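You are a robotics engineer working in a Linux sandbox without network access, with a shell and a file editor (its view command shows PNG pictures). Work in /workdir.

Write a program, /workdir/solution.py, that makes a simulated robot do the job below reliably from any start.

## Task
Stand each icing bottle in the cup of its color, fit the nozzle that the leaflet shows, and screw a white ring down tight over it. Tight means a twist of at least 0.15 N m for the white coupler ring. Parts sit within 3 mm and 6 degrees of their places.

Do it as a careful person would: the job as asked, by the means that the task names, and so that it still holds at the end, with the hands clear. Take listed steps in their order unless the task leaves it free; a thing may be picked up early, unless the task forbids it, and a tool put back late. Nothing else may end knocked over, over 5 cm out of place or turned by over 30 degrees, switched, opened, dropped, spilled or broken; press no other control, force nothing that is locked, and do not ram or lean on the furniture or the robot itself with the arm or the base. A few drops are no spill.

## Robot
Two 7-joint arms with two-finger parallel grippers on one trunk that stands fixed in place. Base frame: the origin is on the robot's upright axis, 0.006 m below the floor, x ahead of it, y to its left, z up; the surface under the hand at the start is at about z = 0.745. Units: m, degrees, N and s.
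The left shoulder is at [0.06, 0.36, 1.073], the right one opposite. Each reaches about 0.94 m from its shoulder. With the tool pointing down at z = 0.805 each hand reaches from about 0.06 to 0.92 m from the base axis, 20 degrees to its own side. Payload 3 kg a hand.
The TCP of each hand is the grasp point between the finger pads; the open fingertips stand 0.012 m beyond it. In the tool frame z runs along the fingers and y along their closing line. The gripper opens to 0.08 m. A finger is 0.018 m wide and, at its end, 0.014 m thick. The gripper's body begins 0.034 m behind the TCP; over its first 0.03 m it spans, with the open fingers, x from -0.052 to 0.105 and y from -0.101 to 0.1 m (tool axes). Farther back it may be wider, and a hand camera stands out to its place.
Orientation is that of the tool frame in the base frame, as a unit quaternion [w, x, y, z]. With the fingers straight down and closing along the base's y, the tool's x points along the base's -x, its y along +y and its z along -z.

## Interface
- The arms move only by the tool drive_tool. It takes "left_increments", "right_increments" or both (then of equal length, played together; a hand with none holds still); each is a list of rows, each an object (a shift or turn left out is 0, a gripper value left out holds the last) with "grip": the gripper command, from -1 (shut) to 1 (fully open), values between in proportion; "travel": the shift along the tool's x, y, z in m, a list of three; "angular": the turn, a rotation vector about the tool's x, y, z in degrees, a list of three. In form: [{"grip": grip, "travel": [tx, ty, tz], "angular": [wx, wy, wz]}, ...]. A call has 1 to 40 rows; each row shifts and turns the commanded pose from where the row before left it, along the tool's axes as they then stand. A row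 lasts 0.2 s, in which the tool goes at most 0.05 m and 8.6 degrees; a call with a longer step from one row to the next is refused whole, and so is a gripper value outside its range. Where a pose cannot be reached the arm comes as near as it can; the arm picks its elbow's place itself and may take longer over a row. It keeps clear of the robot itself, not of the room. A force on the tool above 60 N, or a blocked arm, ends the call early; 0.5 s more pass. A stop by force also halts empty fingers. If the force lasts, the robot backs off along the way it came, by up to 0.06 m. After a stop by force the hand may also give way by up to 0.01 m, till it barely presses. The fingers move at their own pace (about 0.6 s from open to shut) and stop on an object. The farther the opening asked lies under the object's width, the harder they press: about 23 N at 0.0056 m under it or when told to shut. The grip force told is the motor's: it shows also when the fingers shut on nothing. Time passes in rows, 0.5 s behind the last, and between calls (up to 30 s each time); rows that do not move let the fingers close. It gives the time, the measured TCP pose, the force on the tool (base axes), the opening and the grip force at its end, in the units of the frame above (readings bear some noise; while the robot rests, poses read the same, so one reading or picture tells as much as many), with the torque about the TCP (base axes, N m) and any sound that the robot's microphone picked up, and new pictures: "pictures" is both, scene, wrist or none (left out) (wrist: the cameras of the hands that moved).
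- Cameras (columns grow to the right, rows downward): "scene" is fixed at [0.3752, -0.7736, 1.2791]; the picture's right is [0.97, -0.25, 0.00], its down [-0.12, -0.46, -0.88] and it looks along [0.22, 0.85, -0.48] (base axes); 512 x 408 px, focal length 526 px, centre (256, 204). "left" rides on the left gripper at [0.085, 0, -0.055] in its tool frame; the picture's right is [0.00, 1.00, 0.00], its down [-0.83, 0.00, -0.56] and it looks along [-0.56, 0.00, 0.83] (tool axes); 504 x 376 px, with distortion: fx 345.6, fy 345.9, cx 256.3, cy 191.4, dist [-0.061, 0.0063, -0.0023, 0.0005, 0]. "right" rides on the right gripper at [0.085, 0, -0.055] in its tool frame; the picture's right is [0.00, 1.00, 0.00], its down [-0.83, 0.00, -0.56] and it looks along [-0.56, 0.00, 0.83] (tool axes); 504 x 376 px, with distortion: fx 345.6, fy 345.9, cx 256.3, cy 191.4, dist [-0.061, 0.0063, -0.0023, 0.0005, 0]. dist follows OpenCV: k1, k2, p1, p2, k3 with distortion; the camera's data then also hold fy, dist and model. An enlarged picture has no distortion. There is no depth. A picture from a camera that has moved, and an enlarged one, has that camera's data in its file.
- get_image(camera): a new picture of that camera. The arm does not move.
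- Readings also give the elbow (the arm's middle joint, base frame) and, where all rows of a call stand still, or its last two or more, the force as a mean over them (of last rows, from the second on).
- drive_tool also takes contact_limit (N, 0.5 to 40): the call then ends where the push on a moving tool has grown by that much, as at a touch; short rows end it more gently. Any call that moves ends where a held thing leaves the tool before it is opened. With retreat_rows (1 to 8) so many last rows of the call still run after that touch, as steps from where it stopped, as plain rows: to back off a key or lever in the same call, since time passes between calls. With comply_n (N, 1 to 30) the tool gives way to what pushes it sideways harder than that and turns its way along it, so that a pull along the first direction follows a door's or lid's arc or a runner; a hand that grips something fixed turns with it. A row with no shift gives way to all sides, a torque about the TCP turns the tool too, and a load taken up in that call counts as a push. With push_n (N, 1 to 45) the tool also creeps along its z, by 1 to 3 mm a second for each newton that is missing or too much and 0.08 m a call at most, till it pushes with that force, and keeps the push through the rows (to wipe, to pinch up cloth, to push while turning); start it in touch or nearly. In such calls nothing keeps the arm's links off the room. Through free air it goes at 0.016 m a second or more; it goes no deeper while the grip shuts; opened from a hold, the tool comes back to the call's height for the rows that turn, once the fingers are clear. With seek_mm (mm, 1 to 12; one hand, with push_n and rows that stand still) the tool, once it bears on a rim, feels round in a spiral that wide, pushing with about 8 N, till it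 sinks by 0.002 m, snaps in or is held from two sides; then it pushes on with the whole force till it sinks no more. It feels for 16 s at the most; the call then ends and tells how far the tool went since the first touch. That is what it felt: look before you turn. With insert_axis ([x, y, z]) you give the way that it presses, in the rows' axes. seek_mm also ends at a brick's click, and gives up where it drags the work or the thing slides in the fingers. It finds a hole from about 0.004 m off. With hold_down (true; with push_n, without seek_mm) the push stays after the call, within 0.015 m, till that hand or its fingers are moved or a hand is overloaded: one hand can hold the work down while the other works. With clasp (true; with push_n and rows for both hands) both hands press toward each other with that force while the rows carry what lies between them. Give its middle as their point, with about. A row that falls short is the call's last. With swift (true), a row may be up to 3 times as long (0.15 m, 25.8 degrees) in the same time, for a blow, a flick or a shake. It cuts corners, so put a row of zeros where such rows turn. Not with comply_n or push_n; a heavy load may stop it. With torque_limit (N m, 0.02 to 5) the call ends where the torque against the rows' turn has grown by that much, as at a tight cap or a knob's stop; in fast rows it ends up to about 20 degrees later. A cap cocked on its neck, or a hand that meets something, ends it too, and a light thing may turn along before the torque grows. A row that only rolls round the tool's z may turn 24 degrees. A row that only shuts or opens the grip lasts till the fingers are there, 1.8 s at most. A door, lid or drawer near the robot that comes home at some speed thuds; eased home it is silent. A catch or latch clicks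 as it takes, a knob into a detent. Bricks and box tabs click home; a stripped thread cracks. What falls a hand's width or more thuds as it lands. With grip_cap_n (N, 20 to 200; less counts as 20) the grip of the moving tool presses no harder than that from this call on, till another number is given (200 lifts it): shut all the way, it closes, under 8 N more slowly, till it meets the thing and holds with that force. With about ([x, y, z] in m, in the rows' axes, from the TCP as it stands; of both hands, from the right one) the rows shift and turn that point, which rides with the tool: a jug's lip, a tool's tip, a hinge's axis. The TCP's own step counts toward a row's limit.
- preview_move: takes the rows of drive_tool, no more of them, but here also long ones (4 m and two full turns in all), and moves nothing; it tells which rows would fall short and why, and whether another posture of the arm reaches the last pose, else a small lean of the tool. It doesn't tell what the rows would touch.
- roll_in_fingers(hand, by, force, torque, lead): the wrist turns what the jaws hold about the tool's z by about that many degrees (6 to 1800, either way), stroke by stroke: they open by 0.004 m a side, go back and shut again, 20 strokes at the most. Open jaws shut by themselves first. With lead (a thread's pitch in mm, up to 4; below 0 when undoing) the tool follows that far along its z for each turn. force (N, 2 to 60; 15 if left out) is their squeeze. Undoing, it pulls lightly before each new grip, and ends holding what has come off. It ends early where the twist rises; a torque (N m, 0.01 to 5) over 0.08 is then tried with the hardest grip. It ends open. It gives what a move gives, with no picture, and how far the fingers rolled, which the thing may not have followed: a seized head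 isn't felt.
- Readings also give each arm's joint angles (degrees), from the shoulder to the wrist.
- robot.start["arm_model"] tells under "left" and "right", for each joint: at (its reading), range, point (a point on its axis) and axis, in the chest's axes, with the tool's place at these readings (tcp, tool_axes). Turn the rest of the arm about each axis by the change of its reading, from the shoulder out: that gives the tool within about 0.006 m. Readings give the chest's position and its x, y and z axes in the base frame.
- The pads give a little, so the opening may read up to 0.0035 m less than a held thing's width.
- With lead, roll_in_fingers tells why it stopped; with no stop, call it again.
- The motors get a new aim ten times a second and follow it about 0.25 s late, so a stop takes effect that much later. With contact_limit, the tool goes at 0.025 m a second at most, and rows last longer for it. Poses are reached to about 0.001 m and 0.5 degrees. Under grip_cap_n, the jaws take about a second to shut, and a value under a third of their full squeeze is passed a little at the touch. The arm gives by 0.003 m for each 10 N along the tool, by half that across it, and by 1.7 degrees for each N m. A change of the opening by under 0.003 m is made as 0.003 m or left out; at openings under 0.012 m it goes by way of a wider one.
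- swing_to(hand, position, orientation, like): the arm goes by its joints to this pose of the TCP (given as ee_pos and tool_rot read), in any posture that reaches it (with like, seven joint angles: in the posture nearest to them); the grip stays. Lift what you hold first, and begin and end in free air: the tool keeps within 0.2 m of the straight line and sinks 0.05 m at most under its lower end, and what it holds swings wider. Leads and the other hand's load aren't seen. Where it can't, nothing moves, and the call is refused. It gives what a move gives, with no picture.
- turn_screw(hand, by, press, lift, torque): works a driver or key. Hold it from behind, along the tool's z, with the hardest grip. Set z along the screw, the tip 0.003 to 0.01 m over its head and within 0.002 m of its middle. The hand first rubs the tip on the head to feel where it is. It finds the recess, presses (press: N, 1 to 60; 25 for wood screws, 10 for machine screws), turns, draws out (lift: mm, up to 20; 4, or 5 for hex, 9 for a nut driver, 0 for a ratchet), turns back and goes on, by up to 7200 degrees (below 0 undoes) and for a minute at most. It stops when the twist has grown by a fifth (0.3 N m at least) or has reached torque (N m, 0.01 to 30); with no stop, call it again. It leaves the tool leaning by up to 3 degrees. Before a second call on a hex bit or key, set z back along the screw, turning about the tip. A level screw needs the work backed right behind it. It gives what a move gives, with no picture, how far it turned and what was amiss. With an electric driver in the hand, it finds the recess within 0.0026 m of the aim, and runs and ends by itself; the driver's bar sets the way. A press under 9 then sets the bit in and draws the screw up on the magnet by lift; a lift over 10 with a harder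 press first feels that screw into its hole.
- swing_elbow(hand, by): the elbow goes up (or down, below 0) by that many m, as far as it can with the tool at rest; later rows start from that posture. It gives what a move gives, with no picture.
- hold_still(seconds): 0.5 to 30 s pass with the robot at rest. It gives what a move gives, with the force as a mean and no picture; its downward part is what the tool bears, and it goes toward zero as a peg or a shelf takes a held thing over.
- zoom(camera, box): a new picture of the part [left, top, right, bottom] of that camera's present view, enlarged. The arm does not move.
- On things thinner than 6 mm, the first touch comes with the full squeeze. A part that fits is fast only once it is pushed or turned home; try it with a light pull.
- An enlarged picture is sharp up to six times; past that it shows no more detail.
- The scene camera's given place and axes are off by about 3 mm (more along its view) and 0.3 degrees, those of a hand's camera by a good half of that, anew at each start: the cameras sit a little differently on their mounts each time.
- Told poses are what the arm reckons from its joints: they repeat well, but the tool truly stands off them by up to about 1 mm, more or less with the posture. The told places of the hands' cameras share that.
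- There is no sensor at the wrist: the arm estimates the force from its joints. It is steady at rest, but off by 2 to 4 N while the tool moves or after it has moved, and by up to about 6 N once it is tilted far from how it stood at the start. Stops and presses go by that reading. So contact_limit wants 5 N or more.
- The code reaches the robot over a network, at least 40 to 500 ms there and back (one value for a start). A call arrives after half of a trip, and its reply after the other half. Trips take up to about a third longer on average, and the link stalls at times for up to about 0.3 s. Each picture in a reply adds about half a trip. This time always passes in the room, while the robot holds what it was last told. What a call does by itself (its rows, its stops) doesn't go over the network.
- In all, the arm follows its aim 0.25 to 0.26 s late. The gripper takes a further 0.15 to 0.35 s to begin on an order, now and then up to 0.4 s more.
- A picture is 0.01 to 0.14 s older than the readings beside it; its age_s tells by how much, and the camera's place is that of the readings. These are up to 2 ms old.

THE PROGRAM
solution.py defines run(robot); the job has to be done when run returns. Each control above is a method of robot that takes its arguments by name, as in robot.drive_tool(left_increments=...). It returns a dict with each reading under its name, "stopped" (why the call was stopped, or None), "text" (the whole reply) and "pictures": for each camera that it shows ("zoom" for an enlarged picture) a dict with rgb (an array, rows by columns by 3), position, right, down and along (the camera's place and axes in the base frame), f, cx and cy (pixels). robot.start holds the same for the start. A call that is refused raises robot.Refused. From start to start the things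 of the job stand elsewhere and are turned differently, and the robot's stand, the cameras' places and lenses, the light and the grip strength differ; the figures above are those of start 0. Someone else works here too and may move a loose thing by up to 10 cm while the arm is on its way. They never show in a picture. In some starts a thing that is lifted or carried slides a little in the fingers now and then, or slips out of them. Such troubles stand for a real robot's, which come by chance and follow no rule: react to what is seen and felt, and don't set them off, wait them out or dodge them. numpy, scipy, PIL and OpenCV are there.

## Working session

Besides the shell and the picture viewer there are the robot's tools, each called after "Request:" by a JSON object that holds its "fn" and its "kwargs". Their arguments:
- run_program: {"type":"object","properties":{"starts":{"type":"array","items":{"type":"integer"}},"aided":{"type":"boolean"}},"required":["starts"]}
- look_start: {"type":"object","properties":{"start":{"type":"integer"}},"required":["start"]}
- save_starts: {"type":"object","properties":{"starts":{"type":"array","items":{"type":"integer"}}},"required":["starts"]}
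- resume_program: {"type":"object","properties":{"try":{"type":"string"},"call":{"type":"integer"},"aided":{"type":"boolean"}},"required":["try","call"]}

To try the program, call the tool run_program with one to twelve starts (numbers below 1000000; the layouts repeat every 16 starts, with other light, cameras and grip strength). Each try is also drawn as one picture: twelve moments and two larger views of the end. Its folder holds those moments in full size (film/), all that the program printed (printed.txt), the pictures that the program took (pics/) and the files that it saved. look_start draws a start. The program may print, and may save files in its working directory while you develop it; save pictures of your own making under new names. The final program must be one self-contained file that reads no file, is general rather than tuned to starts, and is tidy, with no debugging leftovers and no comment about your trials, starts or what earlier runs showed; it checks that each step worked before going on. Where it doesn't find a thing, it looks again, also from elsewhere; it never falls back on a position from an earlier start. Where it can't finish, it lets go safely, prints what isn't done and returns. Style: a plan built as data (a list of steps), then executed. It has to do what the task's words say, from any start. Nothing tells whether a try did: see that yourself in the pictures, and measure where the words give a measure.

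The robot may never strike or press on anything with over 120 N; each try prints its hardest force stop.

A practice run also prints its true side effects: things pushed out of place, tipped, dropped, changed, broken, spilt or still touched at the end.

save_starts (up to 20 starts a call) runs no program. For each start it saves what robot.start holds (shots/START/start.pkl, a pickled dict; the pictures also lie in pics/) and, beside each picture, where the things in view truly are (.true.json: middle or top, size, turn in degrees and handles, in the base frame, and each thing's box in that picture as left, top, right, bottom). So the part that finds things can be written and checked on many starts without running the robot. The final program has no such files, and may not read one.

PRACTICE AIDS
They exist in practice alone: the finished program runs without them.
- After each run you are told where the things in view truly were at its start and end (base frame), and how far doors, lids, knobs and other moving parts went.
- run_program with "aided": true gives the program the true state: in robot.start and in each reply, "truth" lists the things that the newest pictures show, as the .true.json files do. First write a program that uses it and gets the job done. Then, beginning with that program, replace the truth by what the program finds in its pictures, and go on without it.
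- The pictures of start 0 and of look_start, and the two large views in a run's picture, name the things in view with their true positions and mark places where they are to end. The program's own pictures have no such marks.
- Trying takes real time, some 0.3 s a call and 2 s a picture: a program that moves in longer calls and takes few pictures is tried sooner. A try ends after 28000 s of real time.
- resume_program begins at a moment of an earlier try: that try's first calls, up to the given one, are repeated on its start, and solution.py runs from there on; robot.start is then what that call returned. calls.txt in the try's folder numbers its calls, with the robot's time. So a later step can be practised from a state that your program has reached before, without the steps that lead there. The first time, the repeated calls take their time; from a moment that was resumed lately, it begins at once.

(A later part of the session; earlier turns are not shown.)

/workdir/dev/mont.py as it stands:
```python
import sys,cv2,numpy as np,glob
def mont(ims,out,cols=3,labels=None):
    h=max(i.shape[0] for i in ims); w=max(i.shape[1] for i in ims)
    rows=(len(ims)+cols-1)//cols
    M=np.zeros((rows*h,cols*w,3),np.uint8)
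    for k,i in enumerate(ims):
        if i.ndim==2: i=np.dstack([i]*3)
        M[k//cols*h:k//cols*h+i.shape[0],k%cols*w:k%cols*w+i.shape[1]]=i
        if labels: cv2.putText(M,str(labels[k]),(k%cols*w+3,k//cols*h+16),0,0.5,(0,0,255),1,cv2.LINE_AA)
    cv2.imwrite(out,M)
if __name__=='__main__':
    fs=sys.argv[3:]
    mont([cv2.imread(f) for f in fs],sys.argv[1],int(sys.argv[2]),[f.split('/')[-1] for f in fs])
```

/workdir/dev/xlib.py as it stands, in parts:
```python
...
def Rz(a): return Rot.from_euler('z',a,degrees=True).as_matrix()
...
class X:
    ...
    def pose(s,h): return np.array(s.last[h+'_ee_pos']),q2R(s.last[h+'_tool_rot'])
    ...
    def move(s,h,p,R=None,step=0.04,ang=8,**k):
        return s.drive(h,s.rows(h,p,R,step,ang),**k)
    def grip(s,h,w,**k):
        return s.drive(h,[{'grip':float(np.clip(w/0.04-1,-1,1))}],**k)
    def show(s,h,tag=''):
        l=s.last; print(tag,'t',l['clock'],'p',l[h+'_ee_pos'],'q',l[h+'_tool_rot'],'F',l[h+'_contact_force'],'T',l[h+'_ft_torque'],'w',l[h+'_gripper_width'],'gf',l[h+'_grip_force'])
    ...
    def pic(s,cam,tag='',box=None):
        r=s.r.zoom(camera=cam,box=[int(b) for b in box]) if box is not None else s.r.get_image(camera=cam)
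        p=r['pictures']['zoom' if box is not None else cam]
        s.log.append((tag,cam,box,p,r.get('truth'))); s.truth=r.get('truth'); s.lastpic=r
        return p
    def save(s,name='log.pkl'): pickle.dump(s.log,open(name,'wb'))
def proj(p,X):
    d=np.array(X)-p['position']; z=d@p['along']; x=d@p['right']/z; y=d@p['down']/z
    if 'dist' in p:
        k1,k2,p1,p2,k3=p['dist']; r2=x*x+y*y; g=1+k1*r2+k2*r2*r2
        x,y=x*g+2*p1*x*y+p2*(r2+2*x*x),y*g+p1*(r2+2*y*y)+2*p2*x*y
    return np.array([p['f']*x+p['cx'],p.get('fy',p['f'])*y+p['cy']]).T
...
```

Request:
{"fn": "run_program", "kwargs": {"starts": [16,0,32], "aided": true}}

```text
start 16: the program ran to its end; ended at 55 s after 39 calls; force stops 0; side effects: ib ring1 is still touched; picture: runs/007_start16/film.png
truly, at the start (base frame, m): pink icing bottle middle [0.73, 0.175, 0.786], turned -68.0 degrees; gold star nozzle middle [0.519, -0.066, 0.765], turned 117.0 degrees; yellow icing bottle middle [0.641, 0.296, 0.786], turned -24.0 degrees; silver round nozzle middle [0.619, -0.281, 0.765], turned -99.0 degrees; green icing bottle middle [0.539, 0.212, 0.786], turned -22.0 degrees; blue ribbon nozzle middle [0.562, 0.07, 0.765], turned 121.0 degrees; white coupler ring middle [0.749, 0.105, 0.753], turned 13.0 degrees; white coupler ring middle [0.66, -0.172, 0.753], turned -121.0 degrees; white coupler ring middle [0.705, -0.313, 0.753], turned -53.0 degrees; nozzle peg board middle [0.772, -0.212, 0.754], turned -84.0 degrees; leaflet middle [0.906, 0.178, 0.88], turned -79.0 degrees
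truly, at the end (base frame, m): pink icing bottle middle [0.73, 0.175, 0.786], turned -68.0 degrees; gold star nozzle middle [0.519, -0.066, 0.765], turned 117.0 degrees; yellow icing bottle middle [0.664, 0.027, 0.799], turned -23.0 degrees; silver round nozzle middle [0.551, 0.041, 0.755], turned 151.0 degrees; green icing bottle middle [0.539, 0.212, 0.786], turned -22.0 degrees; blue ribbon nozzle middle [0.561, 0.076, 0.765], turned 120.0 degrees; white coupler ring middle [0.749, 0.105, 0.753], turned 13.0 degrees; white coupler ring middle [0.655, 0.027, 0.847], turned -121.0 degrees; white coupler ring middle [0.705, -0.313, 0.753], turned -53.0 degrees; leaflet middle [0.906, 0.178, 0.88], turned -79.0 degrees; nozzle peg board middle [0.772, -0.212, 0.754], turned -84.0 degrees
.0, 0.0] F [1.7, -0.2, 0.4] T [-0.03, 0.16, -0.08] w 0.0232 gf 50.4
   >> right joints allow a turn about the tool's z of: [110.0, -270.0] | stopped in row 4 (right hand): the force on the tool changed by as much as was asked; the commanded pose now lies on the row's line, as far along as the tool got
down t 38.5 p [0.6551, 0.0267, 0.9346] q [0.0, 0.0, 1.0, 0.0] F [2.2, -0.6, -0.2] T [-0.17, 0.23, -0.02] w 0.0603 gf 0.0
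[{'name': 'yellow icing bottle', 'centre': [0.664, 0.027, 0.799], 'size': [0.048, 0.048, 0.082], 'yaw': -23.0, 'tilt': 14, 'foot_top_z': [0.752, 0.846]}, {'name': 'silver round nozzle', 'centre': [0.551, 0.041, 0.755], 'size': [0.029, 0.029, 0.04], 'yaw': 151.0, 'tilt': 106, 'foot_top_z': [0.734, 0.776]}]
a t 41.9 p [0.6603, -0.173, 0.8044] q [0.0, 0.0, 1.0, 0.0] F [0.8, -1.0, -1.4] T [-0.03, 0.0, -0.05] w 0.0603 gf 0.0
b t 42.8 p [0.6589, -0.1723, 0.8061] q [0.001, 0.0, 1.0, 0.0] F [1.0, -0.8, -0.5] T [-0.05, 0.03, -0.21] w 0.0603 gf 0.1
down t 44.1 p [0.6595, -0.1724, 0.7648] q [0.0, 0.0, 1.0, 0.0] F [1.9, 0.1, -0.2] T [0.02, 0.18, -0.03] w 0.0603 gf 0.0
grip t 45.7 p [0.6595, -0.1721, 0.765] q [-0.001, 0.0, 1.0, -0.004] F [1.5, -0.7, 0.2] T [0.07, -0.03, -0.04] w 0.039 gf 50.2
   >> right joints allow a turn about the tool's z of: [130.0, -260.0]
down t 47.8 p [0.6593, -0.1718, 0.896] q [-0.001, 0.0, 1.0, -0.004] F [1.0, -1.0, -0.8] T [0.08, -0.02, -0.09] w 0.039 gf 50.2
a t 49.5 p [0.6554, 0.0278, 0.8958] q [0.0, 0.002, 1.0, -0.001] F [1.0, -2.0, 0.4] T [0.21, -0.04, -0.05] w 0.039 gf 49.8
b t 50.8 p [0.6545, 0.0278, 0.8952] q [0.001, -0.002, 1.0, 0.003] F [1.9, 0.8, -0.1] T [-0.13, 0.26, -0.02] w 0.039 gf 50.3
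  stopped: stopped in row 14 (right hand): the force on the tool changed by as much as was asked; the commanded pose now lies on the row's line, as far along as the tool got
down t 54.4 p [0.6551, 0.0275, 0.8588] q [0.001, -0.002, 1.0, 0.003] F [0.5, -0.5, 0.8] T [-0.08, -0.14, 0.06] w 0.039 gf 50.1
   >> right joints allow a turn about the tool's z of: [110.0, -270.0] | stopped in row 14 (right hand): the force on the tool changed by as much as was asked; the commanded pose now lies on the row's line, as far along as the tool got
[{'name': 'yellow icing bottle', 'centre': [0.664, 0.027, 0.799], 'size': [0.048, 0.048, 0.082], 'yaw': -23.0, 'tilt': 14, 'foot_top_z': [0.752, 0.846]}, {'name': 'white coupler ring', 'centre': [0.655, 0.027, 0.847], 'size': [0.04, 0.04, 0.015], 'yaw': -121.0, 'tilt': 1, 'foot_top_z': [0.839, 0.855]}]

start 0: the program ran to its end; ended at 61 s after 39 calls; force stops 0; side effects: ib ring1 is still touched; picture: runs/007_start0/film.png
truly, at the start (base frame, m): pink icing bottle middle [0.73, 0.175, 0.786], turned -68.0 degrees; gold star nozzle middle [0.519, -0.066, 0.765], turned 117.0 degrees; yellow icing bottle middle [0.641, 0.297, 0.786], turned -24.0 degrees; silver round nozzle middle [0.619, -0.281, 0.765], turned -99.0 degrees; green icing bottle middle [0.538, 0.212, 0.786], turned -22.0 degrees; blue ribbon nozzle middle [0.562, 0.07, 0.765], turned 121.0 degrees; white coupler ring middle [0.749, 0.105, 0.753], turned 13.0 degrees; white coupler ring middle [0.66, -0.172, 0.753], turned -121.0 degrees; white coupler ring middle [0.705, -0.313, 0.753], turned -53.0 degrees; nozzle peg board middle [0.772, -0.211, 0.754], turned -84.0 degrees
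truly, at the end (base frame, m): pink icing bottle middle [0.73, 0.175, 0.786], turned -68.0 degrees; gold star nozzle middle [0.519, -0.066, 0.765], turned 117.0 degrees; yellow icing bottle middle [0.709, 0.072, 0.772], turned -74.0 degrees; silver round nozzle middle [0.655, 0.028, 0.769], turned -99.0 degrees; green icing bottle middle [0.538, 0.212, 0.786], turned -22.0 degrees; blue ribbon nozzle middle [0.562, 0.07, 0.765], turned 121.0 degrees; white coupler ring middle [0.749, 0.105, 0.753], turned 13.0 degrees; white coupler ring middle [0.656, 0.028, 0.815], turned -121.0 degrees; white coupler ring middle [0.705, -0.313, 0.753], turned -53.0 degrees; nozzle peg board middle [0.772, -0.211, 0.754], turned -84.0 degrees; leaflet middle [0.906, 0.178, 0.88], turned -79.0 degrees
07, 0.2, 0.12] w 0.0236 gf 23.0
down t 35.7 p [0.6549, 0.0276, 0.8553] q [0.001, 0.0, 1.0, 0.001] F [-1.2, -1.3, 1.4] T [0.06, -0.03, 0.02] w 0.0236 gf 22.4
[{'name': 'yellow icing bottle', 'centre': [0.709, 0.072, 0.772], 'size': [0.048, 0.048, 0.082], 'yaw': -74.0, 'tilt': 112, 'foot_top_z': [0.726, 0.818]}, {'name': 'silver round nozzle', 'centre': [0.655, 0.028, 0.86], 'size': [0.029, 0.029, 0.04], 'yaw': -99.0, 'tilt': 0, 'foot_top_z': [0.84, 0.88]}]
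down t 39.4 p [0.655, 0.0277, 0.8306] q [0.001, 0.0, 1.0, 0.0] F [0.6, -0.6, 1.0] T [0.02, 0.2, 0.14] w 0.0236 gf 23.3
   >> right joints allow a turn about the tool's z of: [110.0, -270.0]
down t 42.4 p [0.6549, 0.027, 0.9101] q [0.001, 0.0, 1.0, 0.0] F [-0.2, -1.6, 0.7] T [0.05, 0.07, 0.02] w 0.0597 gf 0.1
[{'name': 'yellow icing bottle', 'centre': [0.709, 0.072, 0.772], 'size': [0.048, 0.048, 0.082], 'yaw': -74.0, 'tilt': 112, 'foot_top_z': [0.726, 0.818]}, {'name': 'silver round nozzle', 'centre': [0.655, 0.028, 0.769], 'size': [0.029, 0.029, 0.04], 'yaw': -99.0, 'tilt': 0, 'foot_top_z': [0.749, 0.789]}]
a t 45.8 p [0.6604, -0.1722, 0.8059] q [0.0, 0.0, 1.0, -0.001] F [0.6, -0.8, 0.6] T [-0.03, 0.08, -0.05] w 0.0597 gf 0.1
b t 46.7 p [0.659, -0.1732, 0.8044] q [0.0, 0.0, 1.0, -0.001] F [0.0, -0.7, -0.8] T [-0.01, 0.01, -0.09] w 0.0597 gf 0.1
down t 48.1 p [0.6594, -0.1727, 0.7647] q [0.0, 0.0, 1.0, -0.001] F [0.3, -1.0, -0.4] T [-0.02, 0.07, 0.09] w 0.0597 gf 0.1
grip t 49.7 p [0.6592, -0.1727, 0.7639] q [0.0, 0.0, 1.0, -0.001] F [0.5, -0.9, -0.9] T [-0.05, 0.06, 0.05] w 0.0391 gf 22.8
   >> right joints allow a turn about the tool's z of: [130.0, -260.0]
down t 51.8 p [0.6594, -0.1727, 0.8944] q [-0.001, 0.0, 1.0, -0.001] F [1.2, -0.1, 0.9] T [-0.14, 0.23, -0.1] w 0.0391 gf 23.1
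a t 53.7 p [0.656, 0.0277, 0.895] q [0.0, 0.0, 1.0, -0.002] F [0.5, -1.4, 0.1] T [0.01, 0.07, 0.09] w 0.0391 gf 23.1
b t 54.6 p [0.6549, 0.0285, 0.8949] q [0.0, 0.0, 1.0, -0.001] F [0.1, -1.4, -0.2] T [-0.12, -0.01, 0.12] w 0.0391 gf 22.8
down t 60.2 p [0.6552, 0.0282, 0.8255] q [0.0, 0.0, 1.0, -0.001] F [-0.1, -0.9, 0.5] T [0.02, 0.19, 0.11] w 0.0391 gf 23.0
   >> right joints allow a turn about the tool's z of: [110.0, -270.0]
[{'name': 'silver round nozzle', 'centre': [0.655, 0.028, 0.769], 'size': [0.029, 0.029, 0.04], 'yaw': -99.0, 'tilt': 0, 'foot_top_z': [0.749, 0.789]}, {'name': 'white coupler ring', 'centre': [0.656, 0.028, 0.815], 'size': [0.04, 0.04, 0.015], 'yaw': -121.0, 'tilt': 0, 'foot_top_z': [0.807, 0.823]}]

start 32: the program ran to its end; ended at 73 s after 39 calls; force stops 0; side effects: ib ring1 is still touched; picture: runs/007_start32/film.png
truly, at the start (base frame, m): pink icing bottle middle [0.73, 0.175, 0.786], turned -68.0 degrees; gold star nozzle middle [0.519, -0.066, 0.765], turned 117.0 degrees; yellow icing bottle middle [0.641, 0.297, 0.786], turned -24.0 degrees; silver round nozzle middle [0.619, -0.281, 0.765], turned -99.0 degrees; green icing bottle middle [0.538, 0.212, 0.786], turned -22.0 degrees; blue ribbon nozzle middle [0.562, 0.07, 0.765], turned 121.0 degrees; white coupler ring middle [0.749, 0.105, 0.753], turned 13.0 degrees; white coupler ring middle [0.66, -0.172, 0.753], turned -121.0 degrees; white coupler ring middle [0.705, -0.313, 0.753], turned -53.0 degrees; nozzle peg board middle [0.772, -0.211, 0.754], turned -84.0 degrees
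truly, at the end (base frame, m): pink icing bottle middle [0.73, 0.175, 0.786], turned -68.0 degrees; gold star nozzle middle [0.519, -0.066, 0.765], turned 117.0 degrees; yellow icing bottle middle [0.702, 0.362, 0.786], turned -24.0 degrees; silver round nozzle middle [0.655, 0.028, 0.769], turned -99.0 degrees; green icing bottle middle [0.538, 0.212, 0.786], turned -22.0 degrees; blue ribbon nozzle middle [0.562, 0.07, 0.765], turned 121.0 degrees; white coupler ring middle [0.749, 0.105, 0.753], turned 13.0 degrees; white coupler ring middle [0.656, 0.028, 0.815], turned -121.0 degrees; white coupler ring middle [0.705, -0.313, 0.753], turned -53.0 degrees; nozzle peg board middle [0.772, -0.211, 0.754], turned -84.0 degrees; leaflet middle [0.906, 0.178, 0.88], turned -79.0 degrees
 0.1, 2.3] T [0.25, -0.02, -0.02] w 0.0233 gf 42.3
down t 42.1 p [0.6548, 0.028, 0.8548] q [0.0, 0.0, 1.0, 0.0] F [-1.6, 1.8, 0.8] T [-0.13, -0.12, -0.11] w 0.0233 gf 41.7
[{'name': 'yellow icing bottle', 'centre': [0.702, 0.362, 0.786], 'size': [0.048, 0.048, 0.082], 'yaw': -24.0, 'tilt': 0, 'foot_top_z': [0.746, 0.827]}, {'name': 'silver round nozzle', 'centre': [0.654, 0.028, 0.86], 'size': [0.029, 0.029, 0.04], 'yaw': -99.0, 'tilt': 0, 'foot_top_z': [0.84, 0.88]}]
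down t 46.5 p [0.6549, 0.028, 0.8298] q [0.0, 0.0, 1.0, 0.0] F [-0.1, 0.5, 2.4] T [0.22, -0.07, 0.05] w 0.0233 gf 41.6
   >> right joints allow a turn about the tool's z of: [110.0, -270.0]
down t 50.5 p [0.6542, 0.0277, 0.9099] q [0.0, 0.0, 1.0, 0.0] F [-0.1, 2.2, 1.3] T [-0.35, 0.08, 0.19] w 0.0603 gf 0.0
[{'name': 'yellow icing bottle', 'centre': [0.702, 0.362, 0.786], 'size': [0.048, 0.048, 0.082], 'yaw': -24.0, 'tilt': 0, 'foot_top_z': [0.746, 0.827]}, {'name': 'silver round nozzle', 'centre': [0.655, 0.028, 0.769], 'size': [0.029, 0.029, 0.04], 'yaw': -99.0, 'tilt': 0, 'foot_top_z': [0.749, 0.789]}]
a t 54.9 p [0.6601, -0.1721, 0.8052] q [0.0, 0.0, 1.0, 0.0] F [-2.6, 2.4, 1.0] T [-0.01, -0.3, 0.05] w 0.0603 gf 0.1
b t 56.1 p [0.6588, -0.1718, 0.8046] q [0.0, 0.0, 1.0, 0.0] F [-0.2, 0.7, 0.8] T [-0.02, -0.01, -0.01] w 0.0603 gf 0.1
down t 57.7 p [0.659, -0.172, 0.7645] q [0.0, 0.0, 1.0, 0.0] F [-0.7, 3.1, 3.0] T [-0.27, -0.03, 0.15] w 0.0603 gf 0.1
grip t 59.8 p [0.6592, -0.172, 0.7644] q [-0.001, 0.0, 1.0, -0.003] F [-0.1, 2.6, 1.5] T [-0.11, 0.04, 0.04] w 0.0392 gf 41.6
   >> right joints allow a turn about the tool's z of: [130.0, -260.0]
down t 62.2 p [0.659, -0.1718, 0.894] q [-0.002, 0.0, 1.0, -0.004] F [-1.1, 1.1, 2.1] T [-0.12, -0.07, 0.12] w 0.0392 gf 41.9
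a t 64.2 p [0.6558, 0.0276, 0.8959] q [0.0, 0.002, 1.0, 0.002] F [-1.1, 0.1, 0.9] T [0.15, -0.01, 0.18] w 0.0392 gf 41.7
b t 65.4 p [0.6554, 0.0279, 0.8959] q [0.0, 0.002, 1.0, 0.002] F [-0.3, -0.7, 1.7] T [0.26, 0.26, 0.09] w 0.0392 gf 42.3
down t 71.2 p [0.6551, 0.028, 0.8264] q [0.0, 0.002, 1.0, 0.002] F [0.0, 1.5, 1.6] T [-0.08, 0.04, 0.1] w 0.0392 gf 42.3
   >> right joints allow a turn about the tool's z of: [110.0, -270.0]
[{'name': 'silver round nozzle', 'centre': [0.655, 0.028, 0.769], 'size': [0.029, 0.029, 0.04], 'yaw': -99.0, 'tilt': 0, 'foot_top_z': [0.749, 0.789]}, {'name': 'white coupler ring', 'centre': [0.656, 0.028, 0.815], 'size': [0.04, 0.04, 0.015], 'yaw': -121.0, 'tilt': 1, 'foot_top_z': [0.807, 0.823]}]
```

```bash
cd /workdir; for R in $(ls -d runs/* | tail -3); do echo $R; grep -c "left the tool" $R/printed.txt; grep grip $R/printed.txt; tail -3 $R/calls.txt; done
```

```text
runs/007_start0
2
grip t 7.8 p [0.6414, 0.2972, 0.799] q [0.0, 0.0, 1.0, 0.0] F [-0.6, 0.6, 0.3] T [-0.07, -0.22, 0.12] w 0.0445 gf 21.4
grip t 29.5 p [0.6191, -0.2817, 0.7606] q [0.001, 0.0, 1.0, 0.0] F [0.3, -0.9, 1.2] T [-0.01, 0.23, -0.11] w 0.0236 gf 23.3
grip t 49.7 p [0.6592, -0.1727, 0.7639] q [0.0, 0.0, 1.0, -0.001] F [0.5, -0.9, -0.9] T [-0.05, 0.06, 0.05] w 0.0391 gf 22.8
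37 60.2 s drive_tool
38 60.4 s zoom
39 60.7 s zoom
runs/007_start16
0
grip t 7.5 p [0.6412, 0.297, 0.7998] q [0.003, 0.0, 1.0, -0.001] F [0.1, -2.1, -0.3] T [0.15, 0.25, 0.0] w 0.0451 gf 49.4
grip t 27.6 p [0.6196, -0.2806, 0.7608] q [0.001, 0.0, 1.0, 0.0] F [0.9, -0.3, -0.5] T [0.04, 0.06, -0.19] w 0.0232 gf 49.8
grip t 45.7 p [0.6595, -0.1721, 0.765] q [-0.001, 0.0, 1.0, -0.004] F [1.5, -0.7, 0.2] T [0.07, -0.03, -0.04] w 0.039 gf 50.2
37 54.4 s drive_tool
38 54.6 s zoom
39 54.9 s zoom
runs/007_start32
0
grip t 9.2 p [0.6416, 0.2972, 0.799] q [0.0, 0.003, 1.0, 0.0] F [-1.2, 0.3, 0.2] T [0.04, 0.05, -0.05] w 0.0 gf 32.2
grip t 34.6 p [0.6188, -0.2809, 0.7605] q [0.0, 0.0, 1.0, 0.0] F [-1.9, 1.4, 1.9] T [-0.01, -0.36, 0.05] w 0.0233 gf 41.5
grip t 59.8 p [0.6592, -0.172, 0.7644] q [-0.001, 0.0, 1.0, -0.003] F [-0.1, 2.6, 1.5] T [-0.11, 0.04, 0.04] w 0.0392 gf 41.6
37 71.2 s drive_tool
38 71.7 s zoom
39 72.4 s zoom
```

```bash
cd /workdir && for R in runs/007_start0 runs/007_start16; do echo $R; head -18 $R/printed.txt | cut -c1-200; done; python3 dev/mont.py dev/v.png 3 runs/007_start0/pics/0*_left.png runs/007_start16/pics/0*_left.png runs/007_start0/film/03* runs/007_start16/film/03*
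```

```text
runs/007_start0
a t 3.6 p [0.6408, 0.2965, 0.8652] q [-0.002, -0.001, 1.0, 0.0] F [-0.8, -0.1, 1.6] T [-0.06, -0.2, 0.02] w 0.0802 gf 0.0
b t 4.5 p [0.6408, 0.2977, 0.865] q [0.0, 0.0, 1.0, 0.0] F [-0.8, 0.2, 1.4] T [-0.11, -0.27, 0.08] w 0.0802 gf 0.1
down t 6.0 p [0.6419, 0.2981, 0.7998] q [0.0, 0.0, 1.0, 0.0] F [-0.6, 1.2, 0.2] T [-0.14, -0.28, 0.11] w 0.0802 gf 0.0
grip t 7.8 p [0.6414, 0.2972, 0.799] q [0.0, 0.0, 1.0, 0.0] F [-0.6, 0.6, 0.3] T [-0.07, -0.22, 0.12] w 0.0445 gf 21.4
   >> left joints allow a turn about the tool's z of: [250.0, -150.0]
down t 9.8 p [0.6409, 0.2975, 0.9087] q [0.0, 0.0, 1.0, 0.0] F [-0.6, 0.4, -2.6] T [0.06, -0.16, -0.04] w 0.0445 gf 21.6
  stopped: stopped in row 7 (left hand): the held thing left the tool; the commanded pose is now the measured one
a t 12.3 p [0.6542, 0.027, 0.9099] q [0.002, 0.0, 1.0, -0.001] F [-0.7, 1.0, 0.3] T [-0.16, -0.19, 0.0] w 0.0323 gf 0.1
  stopped: stopped in row 1 (left hand): the held thing left the tool; the commanded pose is now the measured one
b t 12.9 p [0.6541, 0.0273, 0.9097] q [0.002, 0.0, 1.0, -0.001] F [-0.6, 1.0, 0.3] T [-0.15, -0.18, 0.01] w 0.0 gf 18.0
down t 14.4 p [0.6546, 0.0276, 0.8345] q [0.002, 0.0, 1.0, 0.0] F [-1.0, -0.8, 0.9] T [0.03, -0.19, 0.15] w 0.0 gf 18.5
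down t 17.2 p [0.6545, 0.0273, 0.7946] q [0.002, 0.0, 1.0, 0.0] F [-0.5, 0.8, 1.4] T [-0.06, -0.16, 0.08] w 0.0 gf 17.5
   >> left joints allow a turn about the tool's z of: [270.0, -110.0]
open t 18.7 p [0.6545, 0.0274, 0.7946] q [0.002, 0.0, 1.0, 0.0] F [-0.6, 0.7, 1.3] T [-0.06, -0.18, 0.09] w 0.0699 gf 0.1
down t 20.2 p [0.6539, 0.0277, 0.8939] q [0.001, 0.0, 1.0, 0.0] F [1.7, 0.7, 1.5] T [-0.13, 0.03, 0.0] w 0.0699 gf 0.0
[{'name': 'yellow icing bottle', 'centre': [0.709, 0.072, 0.772], 'size': [0.048, 0.048, 0.082], 'yaw': -74.0, 'tilt': 112, 'foot_top_z': [0.726, 0.818]}]
a t 25.3 p [0.6192, -0.281, 0.8251] q [0.0, 0.0, 1.0, 0.0] F [-0.1, -1.4, -0.4] T [-0.07, 0.06, -0.05] w 0.0802 gf 0.0
b t 26.3 p [0.6191, -0.2811, 0.8252] q [0.001, 0.0, 1.0, 0.0] F [-0.2, -1.2, -0.2] T [-0.07, 0.05, -0.05] w 0.0802 gf 0.1
runs/007_start16
a t 3.3 p [0.6414, 0.297, 0.8647] q [-0.002, 0.0, 1.0, 0.0] F [-0.2, -0.5, 1.4] T [-0.04, 0.15, -0.03] w 0.08 gf 0.0
b t 4.2 p [0.6411, 0.2973, 0.866] q [0.0, 0.0, 1.0, 0.0] F [0.5, -0.4, 1.5] T [0.01, 0.15, -0.02] w 0.08 gf 0.1
down t 5.7 p [0.6412, 0.297, 0.7998] q [0.003, 0.0, 1.0, -0.002] F [0.0, -2.0, -0.5] T [0.14, 0.22, 0.0] w 0.08 gf 0.0
grip t 7.5 p [0.6412, 0.297, 0.7998] q [0.003, 0.0, 1.0, -0.001] F [0.1, -2.1, -0.3] T [0.15, 0.25, 0.0] w 0.0451 gf 49.4
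   >> left joints allow a turn about the tool's z of: [250.0, -150.0]
down t 9.4 p [0.6402, 0.297, 0.9092] q [0.002, 0.0, 1.0, -0.002] F [0.5, -2.4, -2.7] T [0.29, 0.26, -0.16] w 0.0451 gf 49.4
a t 11.5 p [0.6555, 0.0276, 0.9094] q [0.002, 0.0, 1.0, 0.002] F [-0.8, 1.1, -2.0] T [-0.05, -0.06, -0.06] w 0.0451 gf 49.4
b t 12.5 p [0.6551, 0.0275, 0.909] q [0.001, 0.0, 1.0, 0.002] F [-0.4, 0.2, -1.9] T [0.03, 0.03, -0.09] w 0.0451 gf 49.3
down t 14.0 p [0.6546, 0.0276, 0.8333] q [-0.002, 0.0, 1.0, -0.001] F [0.3, -1.0, -0.5] T [0.19, 0.29, 0.02] w 0.0451 gf 50.0
  stopped: stopped in row 5 (left hand): the force on the tool changed by as much as was asked; the commanded pose now lies on the row's line, as far along as the tool got
down t 15.8 p [0.6548, 0.0276, 0.8208] q [-0.001, 0.0, 1.0, 0.0] F [1.4, 0.3, -0.2] T [-0.05, 0.38, -0.06] w 0.0451 gf 49.9
   >> left joints allow a turn about the tool's z of: [270.0, -110.0] | stopped in row 5 (left hand): the force on the tool changed by as much as was asked; the commanded pose now lies on the row's li
open t 17.1 p [0.6548, 0.0276, 0.8208] q [-0.001, 0.0, 1.0, 0.0] F [0.9, 0.2, 0.2] T [-0.06, 0.4, -0.07] w 0.0701 gf 0.0
down t 18.6 p [0.6541, 0.0276, 0.92] q [-0.002, 0.0, 1.0, 0.0] F [0.0, -1.3, 0.3] T [0.12, 0.18, -0.07] w 0.0701 gf 0.0
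[{'name': 'yellow icing bottle', 'centre': [0.664, 0.027, 0.799], 'size': [0.048, 0.048, 0.082], 'yaw': -23.0, 'tilt': 14, 'foot_top_z': [0.752, 0.846]}]
a t 23.4 p [0.619, -0.2815, 0.8253] q [-0.001, 0.0, 1.0, 0.0] F [1.2, 0.5, 0.9] T [-0.13, 0.14, -0.05] w 0.08 gf 0.1
b t 24.3 p [0.6189, -0.2812, 0.8251] q [0.001, 0.0, 1.0, 0.0] F [1.7, -0.9, -0.6] T [0.04, 0.18, -0.1] w 0.08 gf 0.1
down t 25.9 p [0.6198, -0.2806, 0.7608] q [0.0, 0.0, 1.0, 0.0] F [0.8, -0.5, -0.4] T [0.06, 0.07, -0.18] w 0.08 gf 0.1
```

View /workdir/dev/v.png

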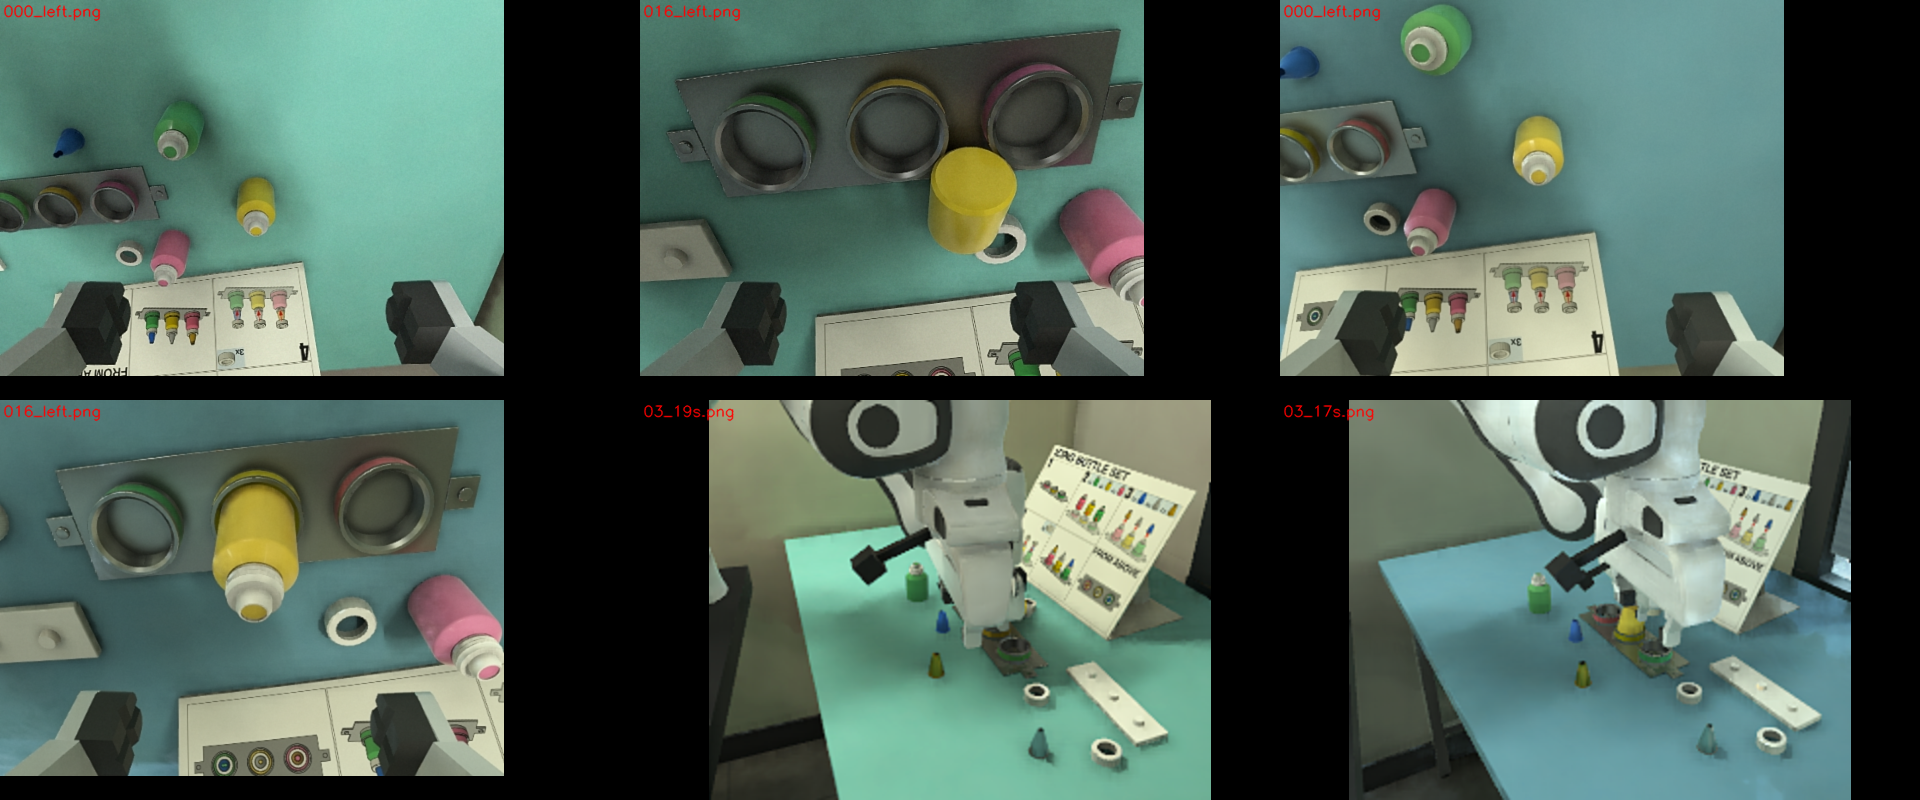

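```bash
cd /workdir && cat > dev/e5.py <<'E'
def run(robot):
    x=X(robot); h='right'
    sc=robot.start['pictures']['scene']
    P=sc['position']+0.55*sc['along']+0.03*sc['down']
    def shots(tag):
        p,R=x.pose(h); x.show(h,tag)
        for off,half in ((0,34),(-0.09,130)):
            u=proj(sc,p+R[:,2]*off); x.pic('scene',(tag,p,R),[u[0]-half*1.25,u[1]-half,u[0]+half*1.25,u[1]+half])
    z=sc['down']; y=sc['along']; R=np.c_[np.cross(y,z),y,z]; R=Rot.from_matrix(R).as_matrix()
    x.move(h,P,R); shots('along y')
    x.move(h,P,R@Rz(-45)); shots('45')
    x.move(h,P,R@Rz(-90)); x.grip(h,0.03); shots('along x')
    x.pic(h,'pad',[170,260,330,376])
    x.save()
E
cat dev/xlib.py dev/e5.py > solution.py
```

```text
(no output)
```

Request:
{"fn": "run_program", "kwargs": {"starts": [0]}}

```text
start 0: the program ran to its end; ended at 10 s after 11 calls; force stops 0; side effects: none; picture: runs/008_start0/film.png
truly, at the start (base frame, m): pink icing bottle middle [0.73, 0.175, 0.786], turned -68.0 degrees; gold star nozzle middle [0.519, -0.066, 0.765], turned 117.0 degrees; yellow icing bottle middle [0.641, 0.297, 0.786], turned -24.0 degrees; silver round nozzle middle [0.619, -0.281, 0.765], turned -99.0 degrees; green icing bottle middle [0.538, 0.212, 0.786], turned -22.0 degrees; blue ribbon nozzle middle [0.562, 0.07, 0.765], turned 121.0 degrees; white coupler ring middle [0.749, 0.105, 0.753], turned 13.0 degrees; white coupler ring middle [0.66, -0.172, 0.753], turned -121.0 degrees; white coupler ring middle [0.705, -0.313, 0.753], turned -53.0 degrees; nozzle peg board middle [0.772, -0.211, 0.754], turned -84.0 degrees
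truly, at the end (base frame, m): pink icing bottle middle [0.73, 0.175, 0.786], turned -68.0 degrees; gold star nozzle middle [0.519, -0.066, 0.765], turned 117.0 degrees; yellow icing bottle middle [0.641, 0.297, 0.786], turned -24.0 degrees; silver round nozzle middle [0.619, -0.281, 0.765], turned -99.0 degrees; green icing bottle middle [0.538, 0.212, 0.786], turned -22.0 degrees; blue ribbon nozzle middle [0.562, 0.07, 0.765], turned 121.0 degrees; white coupler ring middle [0.749, 0.105, 0.753], turned 13.0 degrees; white coupler ring middle [0.66, -0.172, 0.753], turned -121.0 degrees; white coupler ring middle [0.705, -0.313, 0.753], turned -53.0 degrees; nozzle peg board middle [0.772, -0.211, 0.754], turned -84.0 degrees
along y t 1.6 p [0.4916, -0.3197, 0.9906] q [-0.03, 0.123, 0.961, -0.245] F [-0.9, 0.1, 0.3] T [-0.02, 0.07, 0.25] w 0.0802 gf 0.0
45 t 4.3 p [0.4924, -0.3188, 0.9906] q [-0.122, -0.258, 0.934, -0.215] F [-1.5, -0.5, -0.5] T [0.15, 0.13, 0.19] w 0.0802 gf 0.1
along x t 8.4 p [0.4928, -0.3195, 0.9902] q [-0.195, -0.593, 0.767, -0.149] F [-1.6, -0.7, -0.3] T [0.06, 0.11, 0.19] w 0.0304 gf 0.0
```

```bash
cd /workdir && R=$(ls -d runs/* | tail -1); cat > dev/g.py <<E
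import sys; sys.path.insert(0,'dev')
from xlib import *; import cv2; from mont import mont
L=pickle.load(open('$R/log.pkl','rb')); ims=[]
for k,(t,c,b,p,tr) in enumerate(L):
    im=cv2.resize(p['rgb'][:,:,::-1].copy(),None,fx=1.3,fy=1.3,interpolation=cv2.INTER_CUBIC)
    im=(255*(im/255.)**0.7).astype(np.uint8)
    if c=='scene' and t[0]!='45':
        _,P,R=t; ax=0 if t[0]=='along y' else 1; st=0.01 if k%2==0 else 0.02
        for a in np.arange(-0.14,0.141,st):
            for z in np.arange(-0.24,0.021,st):
                u=proj(p,P+R[:,ax]*a+R[:,2]*z)*1.3; cv2.circle(im,tuple(int(round(v)) for v in u),3 if abs(a)+abs(z)<1e-6 else 1,(0,0,255),-1)
    ims.append(im)
mont([ims[i] for i in (0,2,4,1,6,5)],'dev/v.png',3)
E
python3 dev/g.py
```

```text
(no output)
```

View /workdir/dev/v.png

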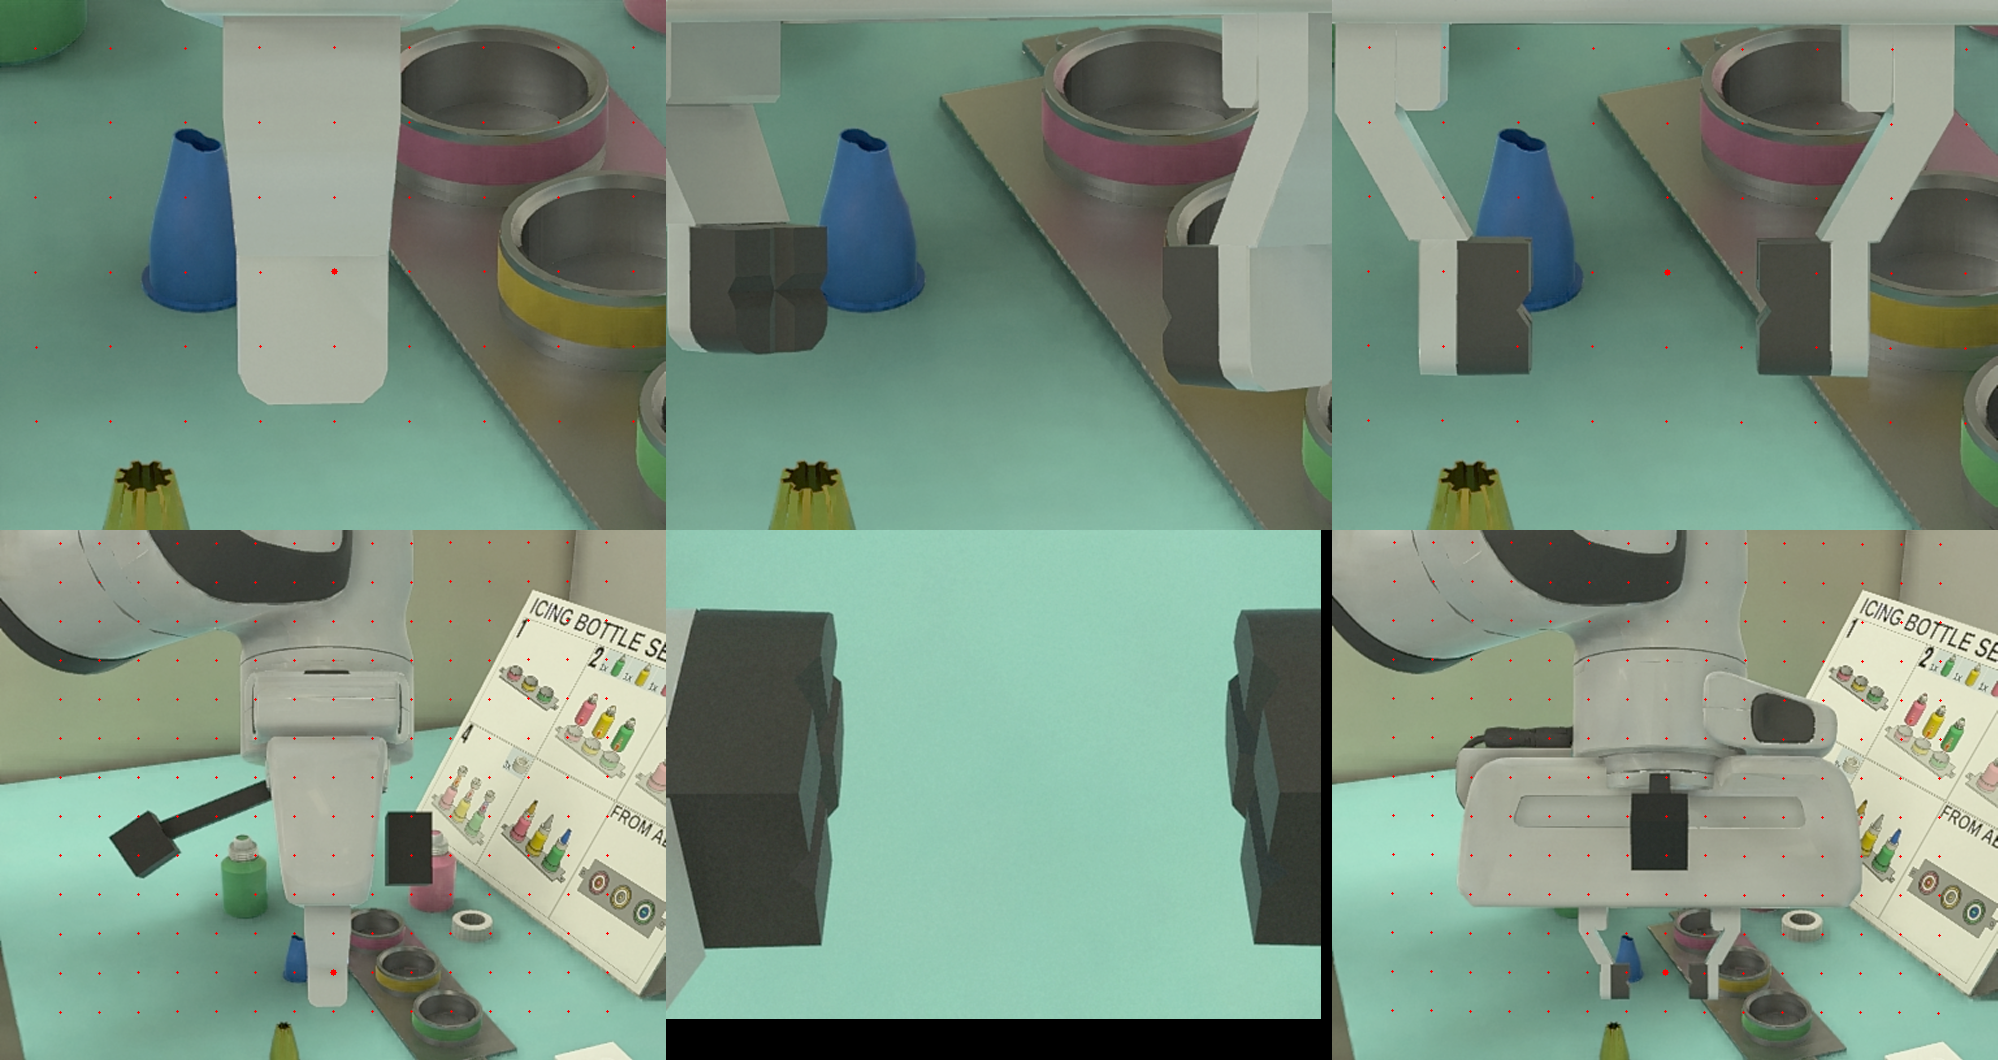

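```bash
cd /workdir && cat dev/xlib.py dev/e3b.py | sed 's/^    x.save()/    print("."*3000)/' > solution.py
```

```text
(no output)
```

Request:
{"fn": "run_program", "kwargs": {"starts": [48,64], "aided": true}}

```text
start 48: the program ran to its end; ended at 55 s after 39 calls; force stops 0; side effects: ib ring1 is still touched; picture: runs/009_start48/film.png
truly, at the start (base frame, m): pink icing bottle middle [0.73, 0.175, 0.786], turned -68.0 degrees; gold star nozzle middle [0.519, -0.066, 0.765], turned 117.0 degrees; yellow icing bottle middle [0.641, 0.297, 0.786], turned -24.0 degrees; silver round nozzle middle [0.619, -0.281, 0.765], turned -99.0 degrees; green icing bottle middle [0.538, 0.212, 0.786], turned -22.0 degrees; blue ribbon nozzle middle [0.562, 0.07, 0.765], turned 121.0 degrees; white coupler ring middle [0.749, 0.105, 0.753], turned 13.0 degrees; white coupler ring middle [0.66, -0.172, 0.753], turned -121.0 degrees; white coupler ring middle [0.705, -0.313, 0.753], turned -53.0 degrees; nozzle peg board middle [0.772, -0.211, 0.754], turned -84.0 degrees; leaflet middle [0.906, 0.178, 0.88], turned -79.0 degrees
truly, at the end (base frame, m): pink icing bottle middle [0.73, 0.175, 0.786], turned -68.0 degrees; gold star nozzle middle [0.519, -0.066, 0.765], turned 117.0 degrees; yellow icing bottle middle [0.656, 0.028, 0.79], turned -24.0 degrees; silver round nozzle middle [0.654, 0.028, 0.843], turned -111.0 degrees; green icing bottle middle [0.538, 0.212, 0.786], turned -22.0 degrees; blue ribbon nozzle middle [0.562, 0.07, 0.765], turned 121.0 degrees; white coupler ring middle [0.749, 0.105, 0.753], turned 13.0 degrees; white coupler ring middle [0.655, 0.028, 0.828], turned -121.0 degrees; white coupler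 ring middle [0.705, -0.313, 0.753], turned -53.0 degrees; nozzle peg board middle [0.772, -0.211, 0.754], turned -84.0 degrees; leaflet middle [0.906, 0.178, 0.88], turned -79.0 degrees
.....................................................................................................................................................................................................................................................................................................................................................................................................................................................................................................................................................................................................................................................................................................................................................................................................................................................................................................................................................................................................................................................................................................................................................................................................................................................................................................................................................................................................................................................................................................................................................................................................................................................................................................................................................................................................................................................................................................................................................................................................................................................................................................................................................................................................................................................................................................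..............................................................................................................................................................................................................................................................................................

start 64: the program ran to its end; ended at 61 s after 39 calls; force stops 0; side effects: ib ring1 is still touched; picture: runs/009_start64/film.png
truly, at the start (base frame, m): pink icing bottle middle [0.73, 0.175, 0.786], turned -68.0 degrees; gold star nozzle middle [0.519, -0.066, 0.765], turned 117.0 degrees; yellow icing bottle middle [0.641, 0.297, 0.786], turned -24.0 degrees; silver round nozzle middle [0.619, -0.281, 0.765], turned -99.0 degrees; green icing bottle middle [0.538, 0.212, 0.786], turned -22.0 degrees; blue ribbon nozzle middle [0.562, 0.07, 0.765], turned 121.0 degrees; white coupler ring middle [0.749, 0.105, 0.753], turned 13.0 degrees; white coupler ring middle [0.66, -0.172, 0.753], turned -121.0 degrees; white coupler ring middle [0.705, -0.313, 0.753], turned -53.0 degrees; nozzle peg board middle [0.772, -0.211, 0.754], turned -84.0 degrees
truly, at the end (base frame, m): pink icing bottle middle [0.73, 0.175, 0.786], turned -68.0 degrees; gold star nozzle middle [0.519, -0.066, 0.765], turned 117.0 degrees; yellow icing bottle middle [0.656, 0.027, 0.79], turned -23.0 degrees; silver round nozzle middle [0.655, 0.028, 0.843], turned -100.0 degrees; green icing bottle middle [0.538, 0.212, 0.786], turned -22.0 degrees; blue ribbon nozzle middle [0.562, 0.07, 0.765], turned 121.0 degrees; white coupler ring middle [0.749, 0.105, 0.753], turned 13.0 degrees; white coupler ring middle [0.655, 0.028, 0.828], turned -121.0 degrees; white coupler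 ring middle [0.705, -0.313, 0.753], turned -53.0 degrees; nozzle peg board middle [0.772, -0.211, 0.754], turned -84.0 degrees; leaflet middle [0.906, 0.178, 0.88], turned -79.0 degrees
.....................................................................................................................................................................................................................................................................................................................................................................................................................................................................................................................................................................................................................................................................................................................................................................................................................................................................................................................................................................................................................................................................................................................................................................................................................................................................................................................................................................................................................................................................................................................................................................................................................................................................................................................................................................................................................................................................................................................................................................................................................................................................................................................................................................................................................................................................................................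..............................................................................................................................................................................................................................................................................................
```

```bash
cd /workdir; for R in $(ls -d runs/* | tail -2); do echo $R; grep -c "left the tool" $R/printed.txt; grep grip $R/printed.txt; tail -4 $R/printed.txt | cut -c1-520 | grep -v '\.\.\.\.'; tail -3 $R/calls.txt; done
```

```text
runs/009_start48
0
grip t 7.6 p [0.6411, 0.2967, 0.7991] q [0.0, -0.001, 1.0, 0.001] F [-0.3, 0.0, 0.1] T [-0.12, 0.06, -0.06] w 0.043 gf 63.8
grip t 28.2 p [0.6184, -0.2816, 0.7597] q [-0.001, 0.003, 1.0, 0.0] F [0.3, 0.2, -0.9] T [0.04, 0.05, -0.02] w 0.0231 gf 64.0
grip t 45.8 p [0.6595, -0.1718, 0.7642] q [-0.001, -0.001, 1.0, -0.002] F [0.1, 0.6, -0.6] T [0.0, -0.01, 0.03] w 0.0389 gf 64.0
down t 55.0 p [0.6552, 0.0279, 0.8389] q [0.001, 0.0, 1.0, 0.001] F [0.8, 1.3, -0.4] T [-0.13, 0.0, 0.18] w 0.0389 gf 63.7
   >> right joints allow a turn about the tool's z of: [110.0, -270.0] | stopped in row 22 (right hand): the force on the tool changed by as much as was asked; the commanded pose now lies on the row's line, as far along as the tool got
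[{'name': 'yellow icing bottle', 'centre': [0.656, 0.028, 0.79], 'size': [0.048, 0.048, 0.082], 'yaw': -24.0, 'tilt': 1, 'foot_top_z': [0.749, 0.832]}, {'name': 'silver round nozzle', 'centre': [0.654, 0.028, 0.843], 'size': [0.029, 0.029, 0.04], 'yaw': -111.0, 'tilt': 1, 'foot_top_z': [0.823, 0.863]}, {'name': 'white coupler ring', 'centre': [0.655, 0.028, 0.828], 'size': [0.04, 0.04, 0.015], 'yaw': -121.0, 'tilt': 1, 'foot_top_z': [0.82, 0.836]}]
37 55.0 s drive_tool
38 55.1 s zoom
39 55.2 s zoom
runs/009_start64
0
grip t 8.3 p [0.6415, 0.2969, 0.7989] q [0.0, 0.003, 1.0, 0.0] F [0.3, -1.4, 0.7] T [0.24, 0.06, 0.17] w 0.0456 gf 39.6
grip t 30.0 p [0.6188, -0.2818, 0.7609] q [0.0, 0.0, 1.0, 0.0] F [-0.7, 1.1, 0.3] T [-0.15, -0.13, 0.03] w 0.0234 gf 39.8
grip t 50.3 p [0.6589, -0.1725, 0.7644] q [0.0, 0.0, 1.0, 0.0] F [-0.1, 0.0, 0.2] T [0.04, -0.14, 0.03] w 0.0392 gf 39.4
down t 60.2 p [0.655, 0.0276, 0.8388] q [0.0, 0.001, 1.0, -0.002] F [0.3, 1.1, 2.0] T [-0.09, -0.08, -0.03] w 0.0392 gf 39.5
   >> right joints allow a turn about the tool's z of: [110.0, -270.0] | stopped in row 22 (right hand): the force on the tool changed by as much as was asked; the commanded pose now lies on the row's line, as far along as the tool got
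[{'name': 'yellow icing bottle', 'centre': [0.656, 0.027, 0.79], 'size': [0.048, 0.048, 0.082], 'yaw': -23.0, 'tilt': 0, 'foot_top_z': [0.749, 0.831]}, {'name': 'silver round nozzle', 'centre': [0.655, 0.028, 0.843], 'size': [0.029, 0.029, 0.04], 'yaw': -100.0, 'tilt': 0, 'foot_top_z': [0.823, 0.863]}, {'name': 'white coupler ring', 'centre': [0.655, 0.028, 0.828], 'size': [0.04, 0.04, 0.015], 'yaw': -121.0, 'tilt': 0, 'foot_top_z': [0.82, 0.835]}]
37 60.2 s drive_tool
38 60.5 s zoom
39 60.8 s zoom
```

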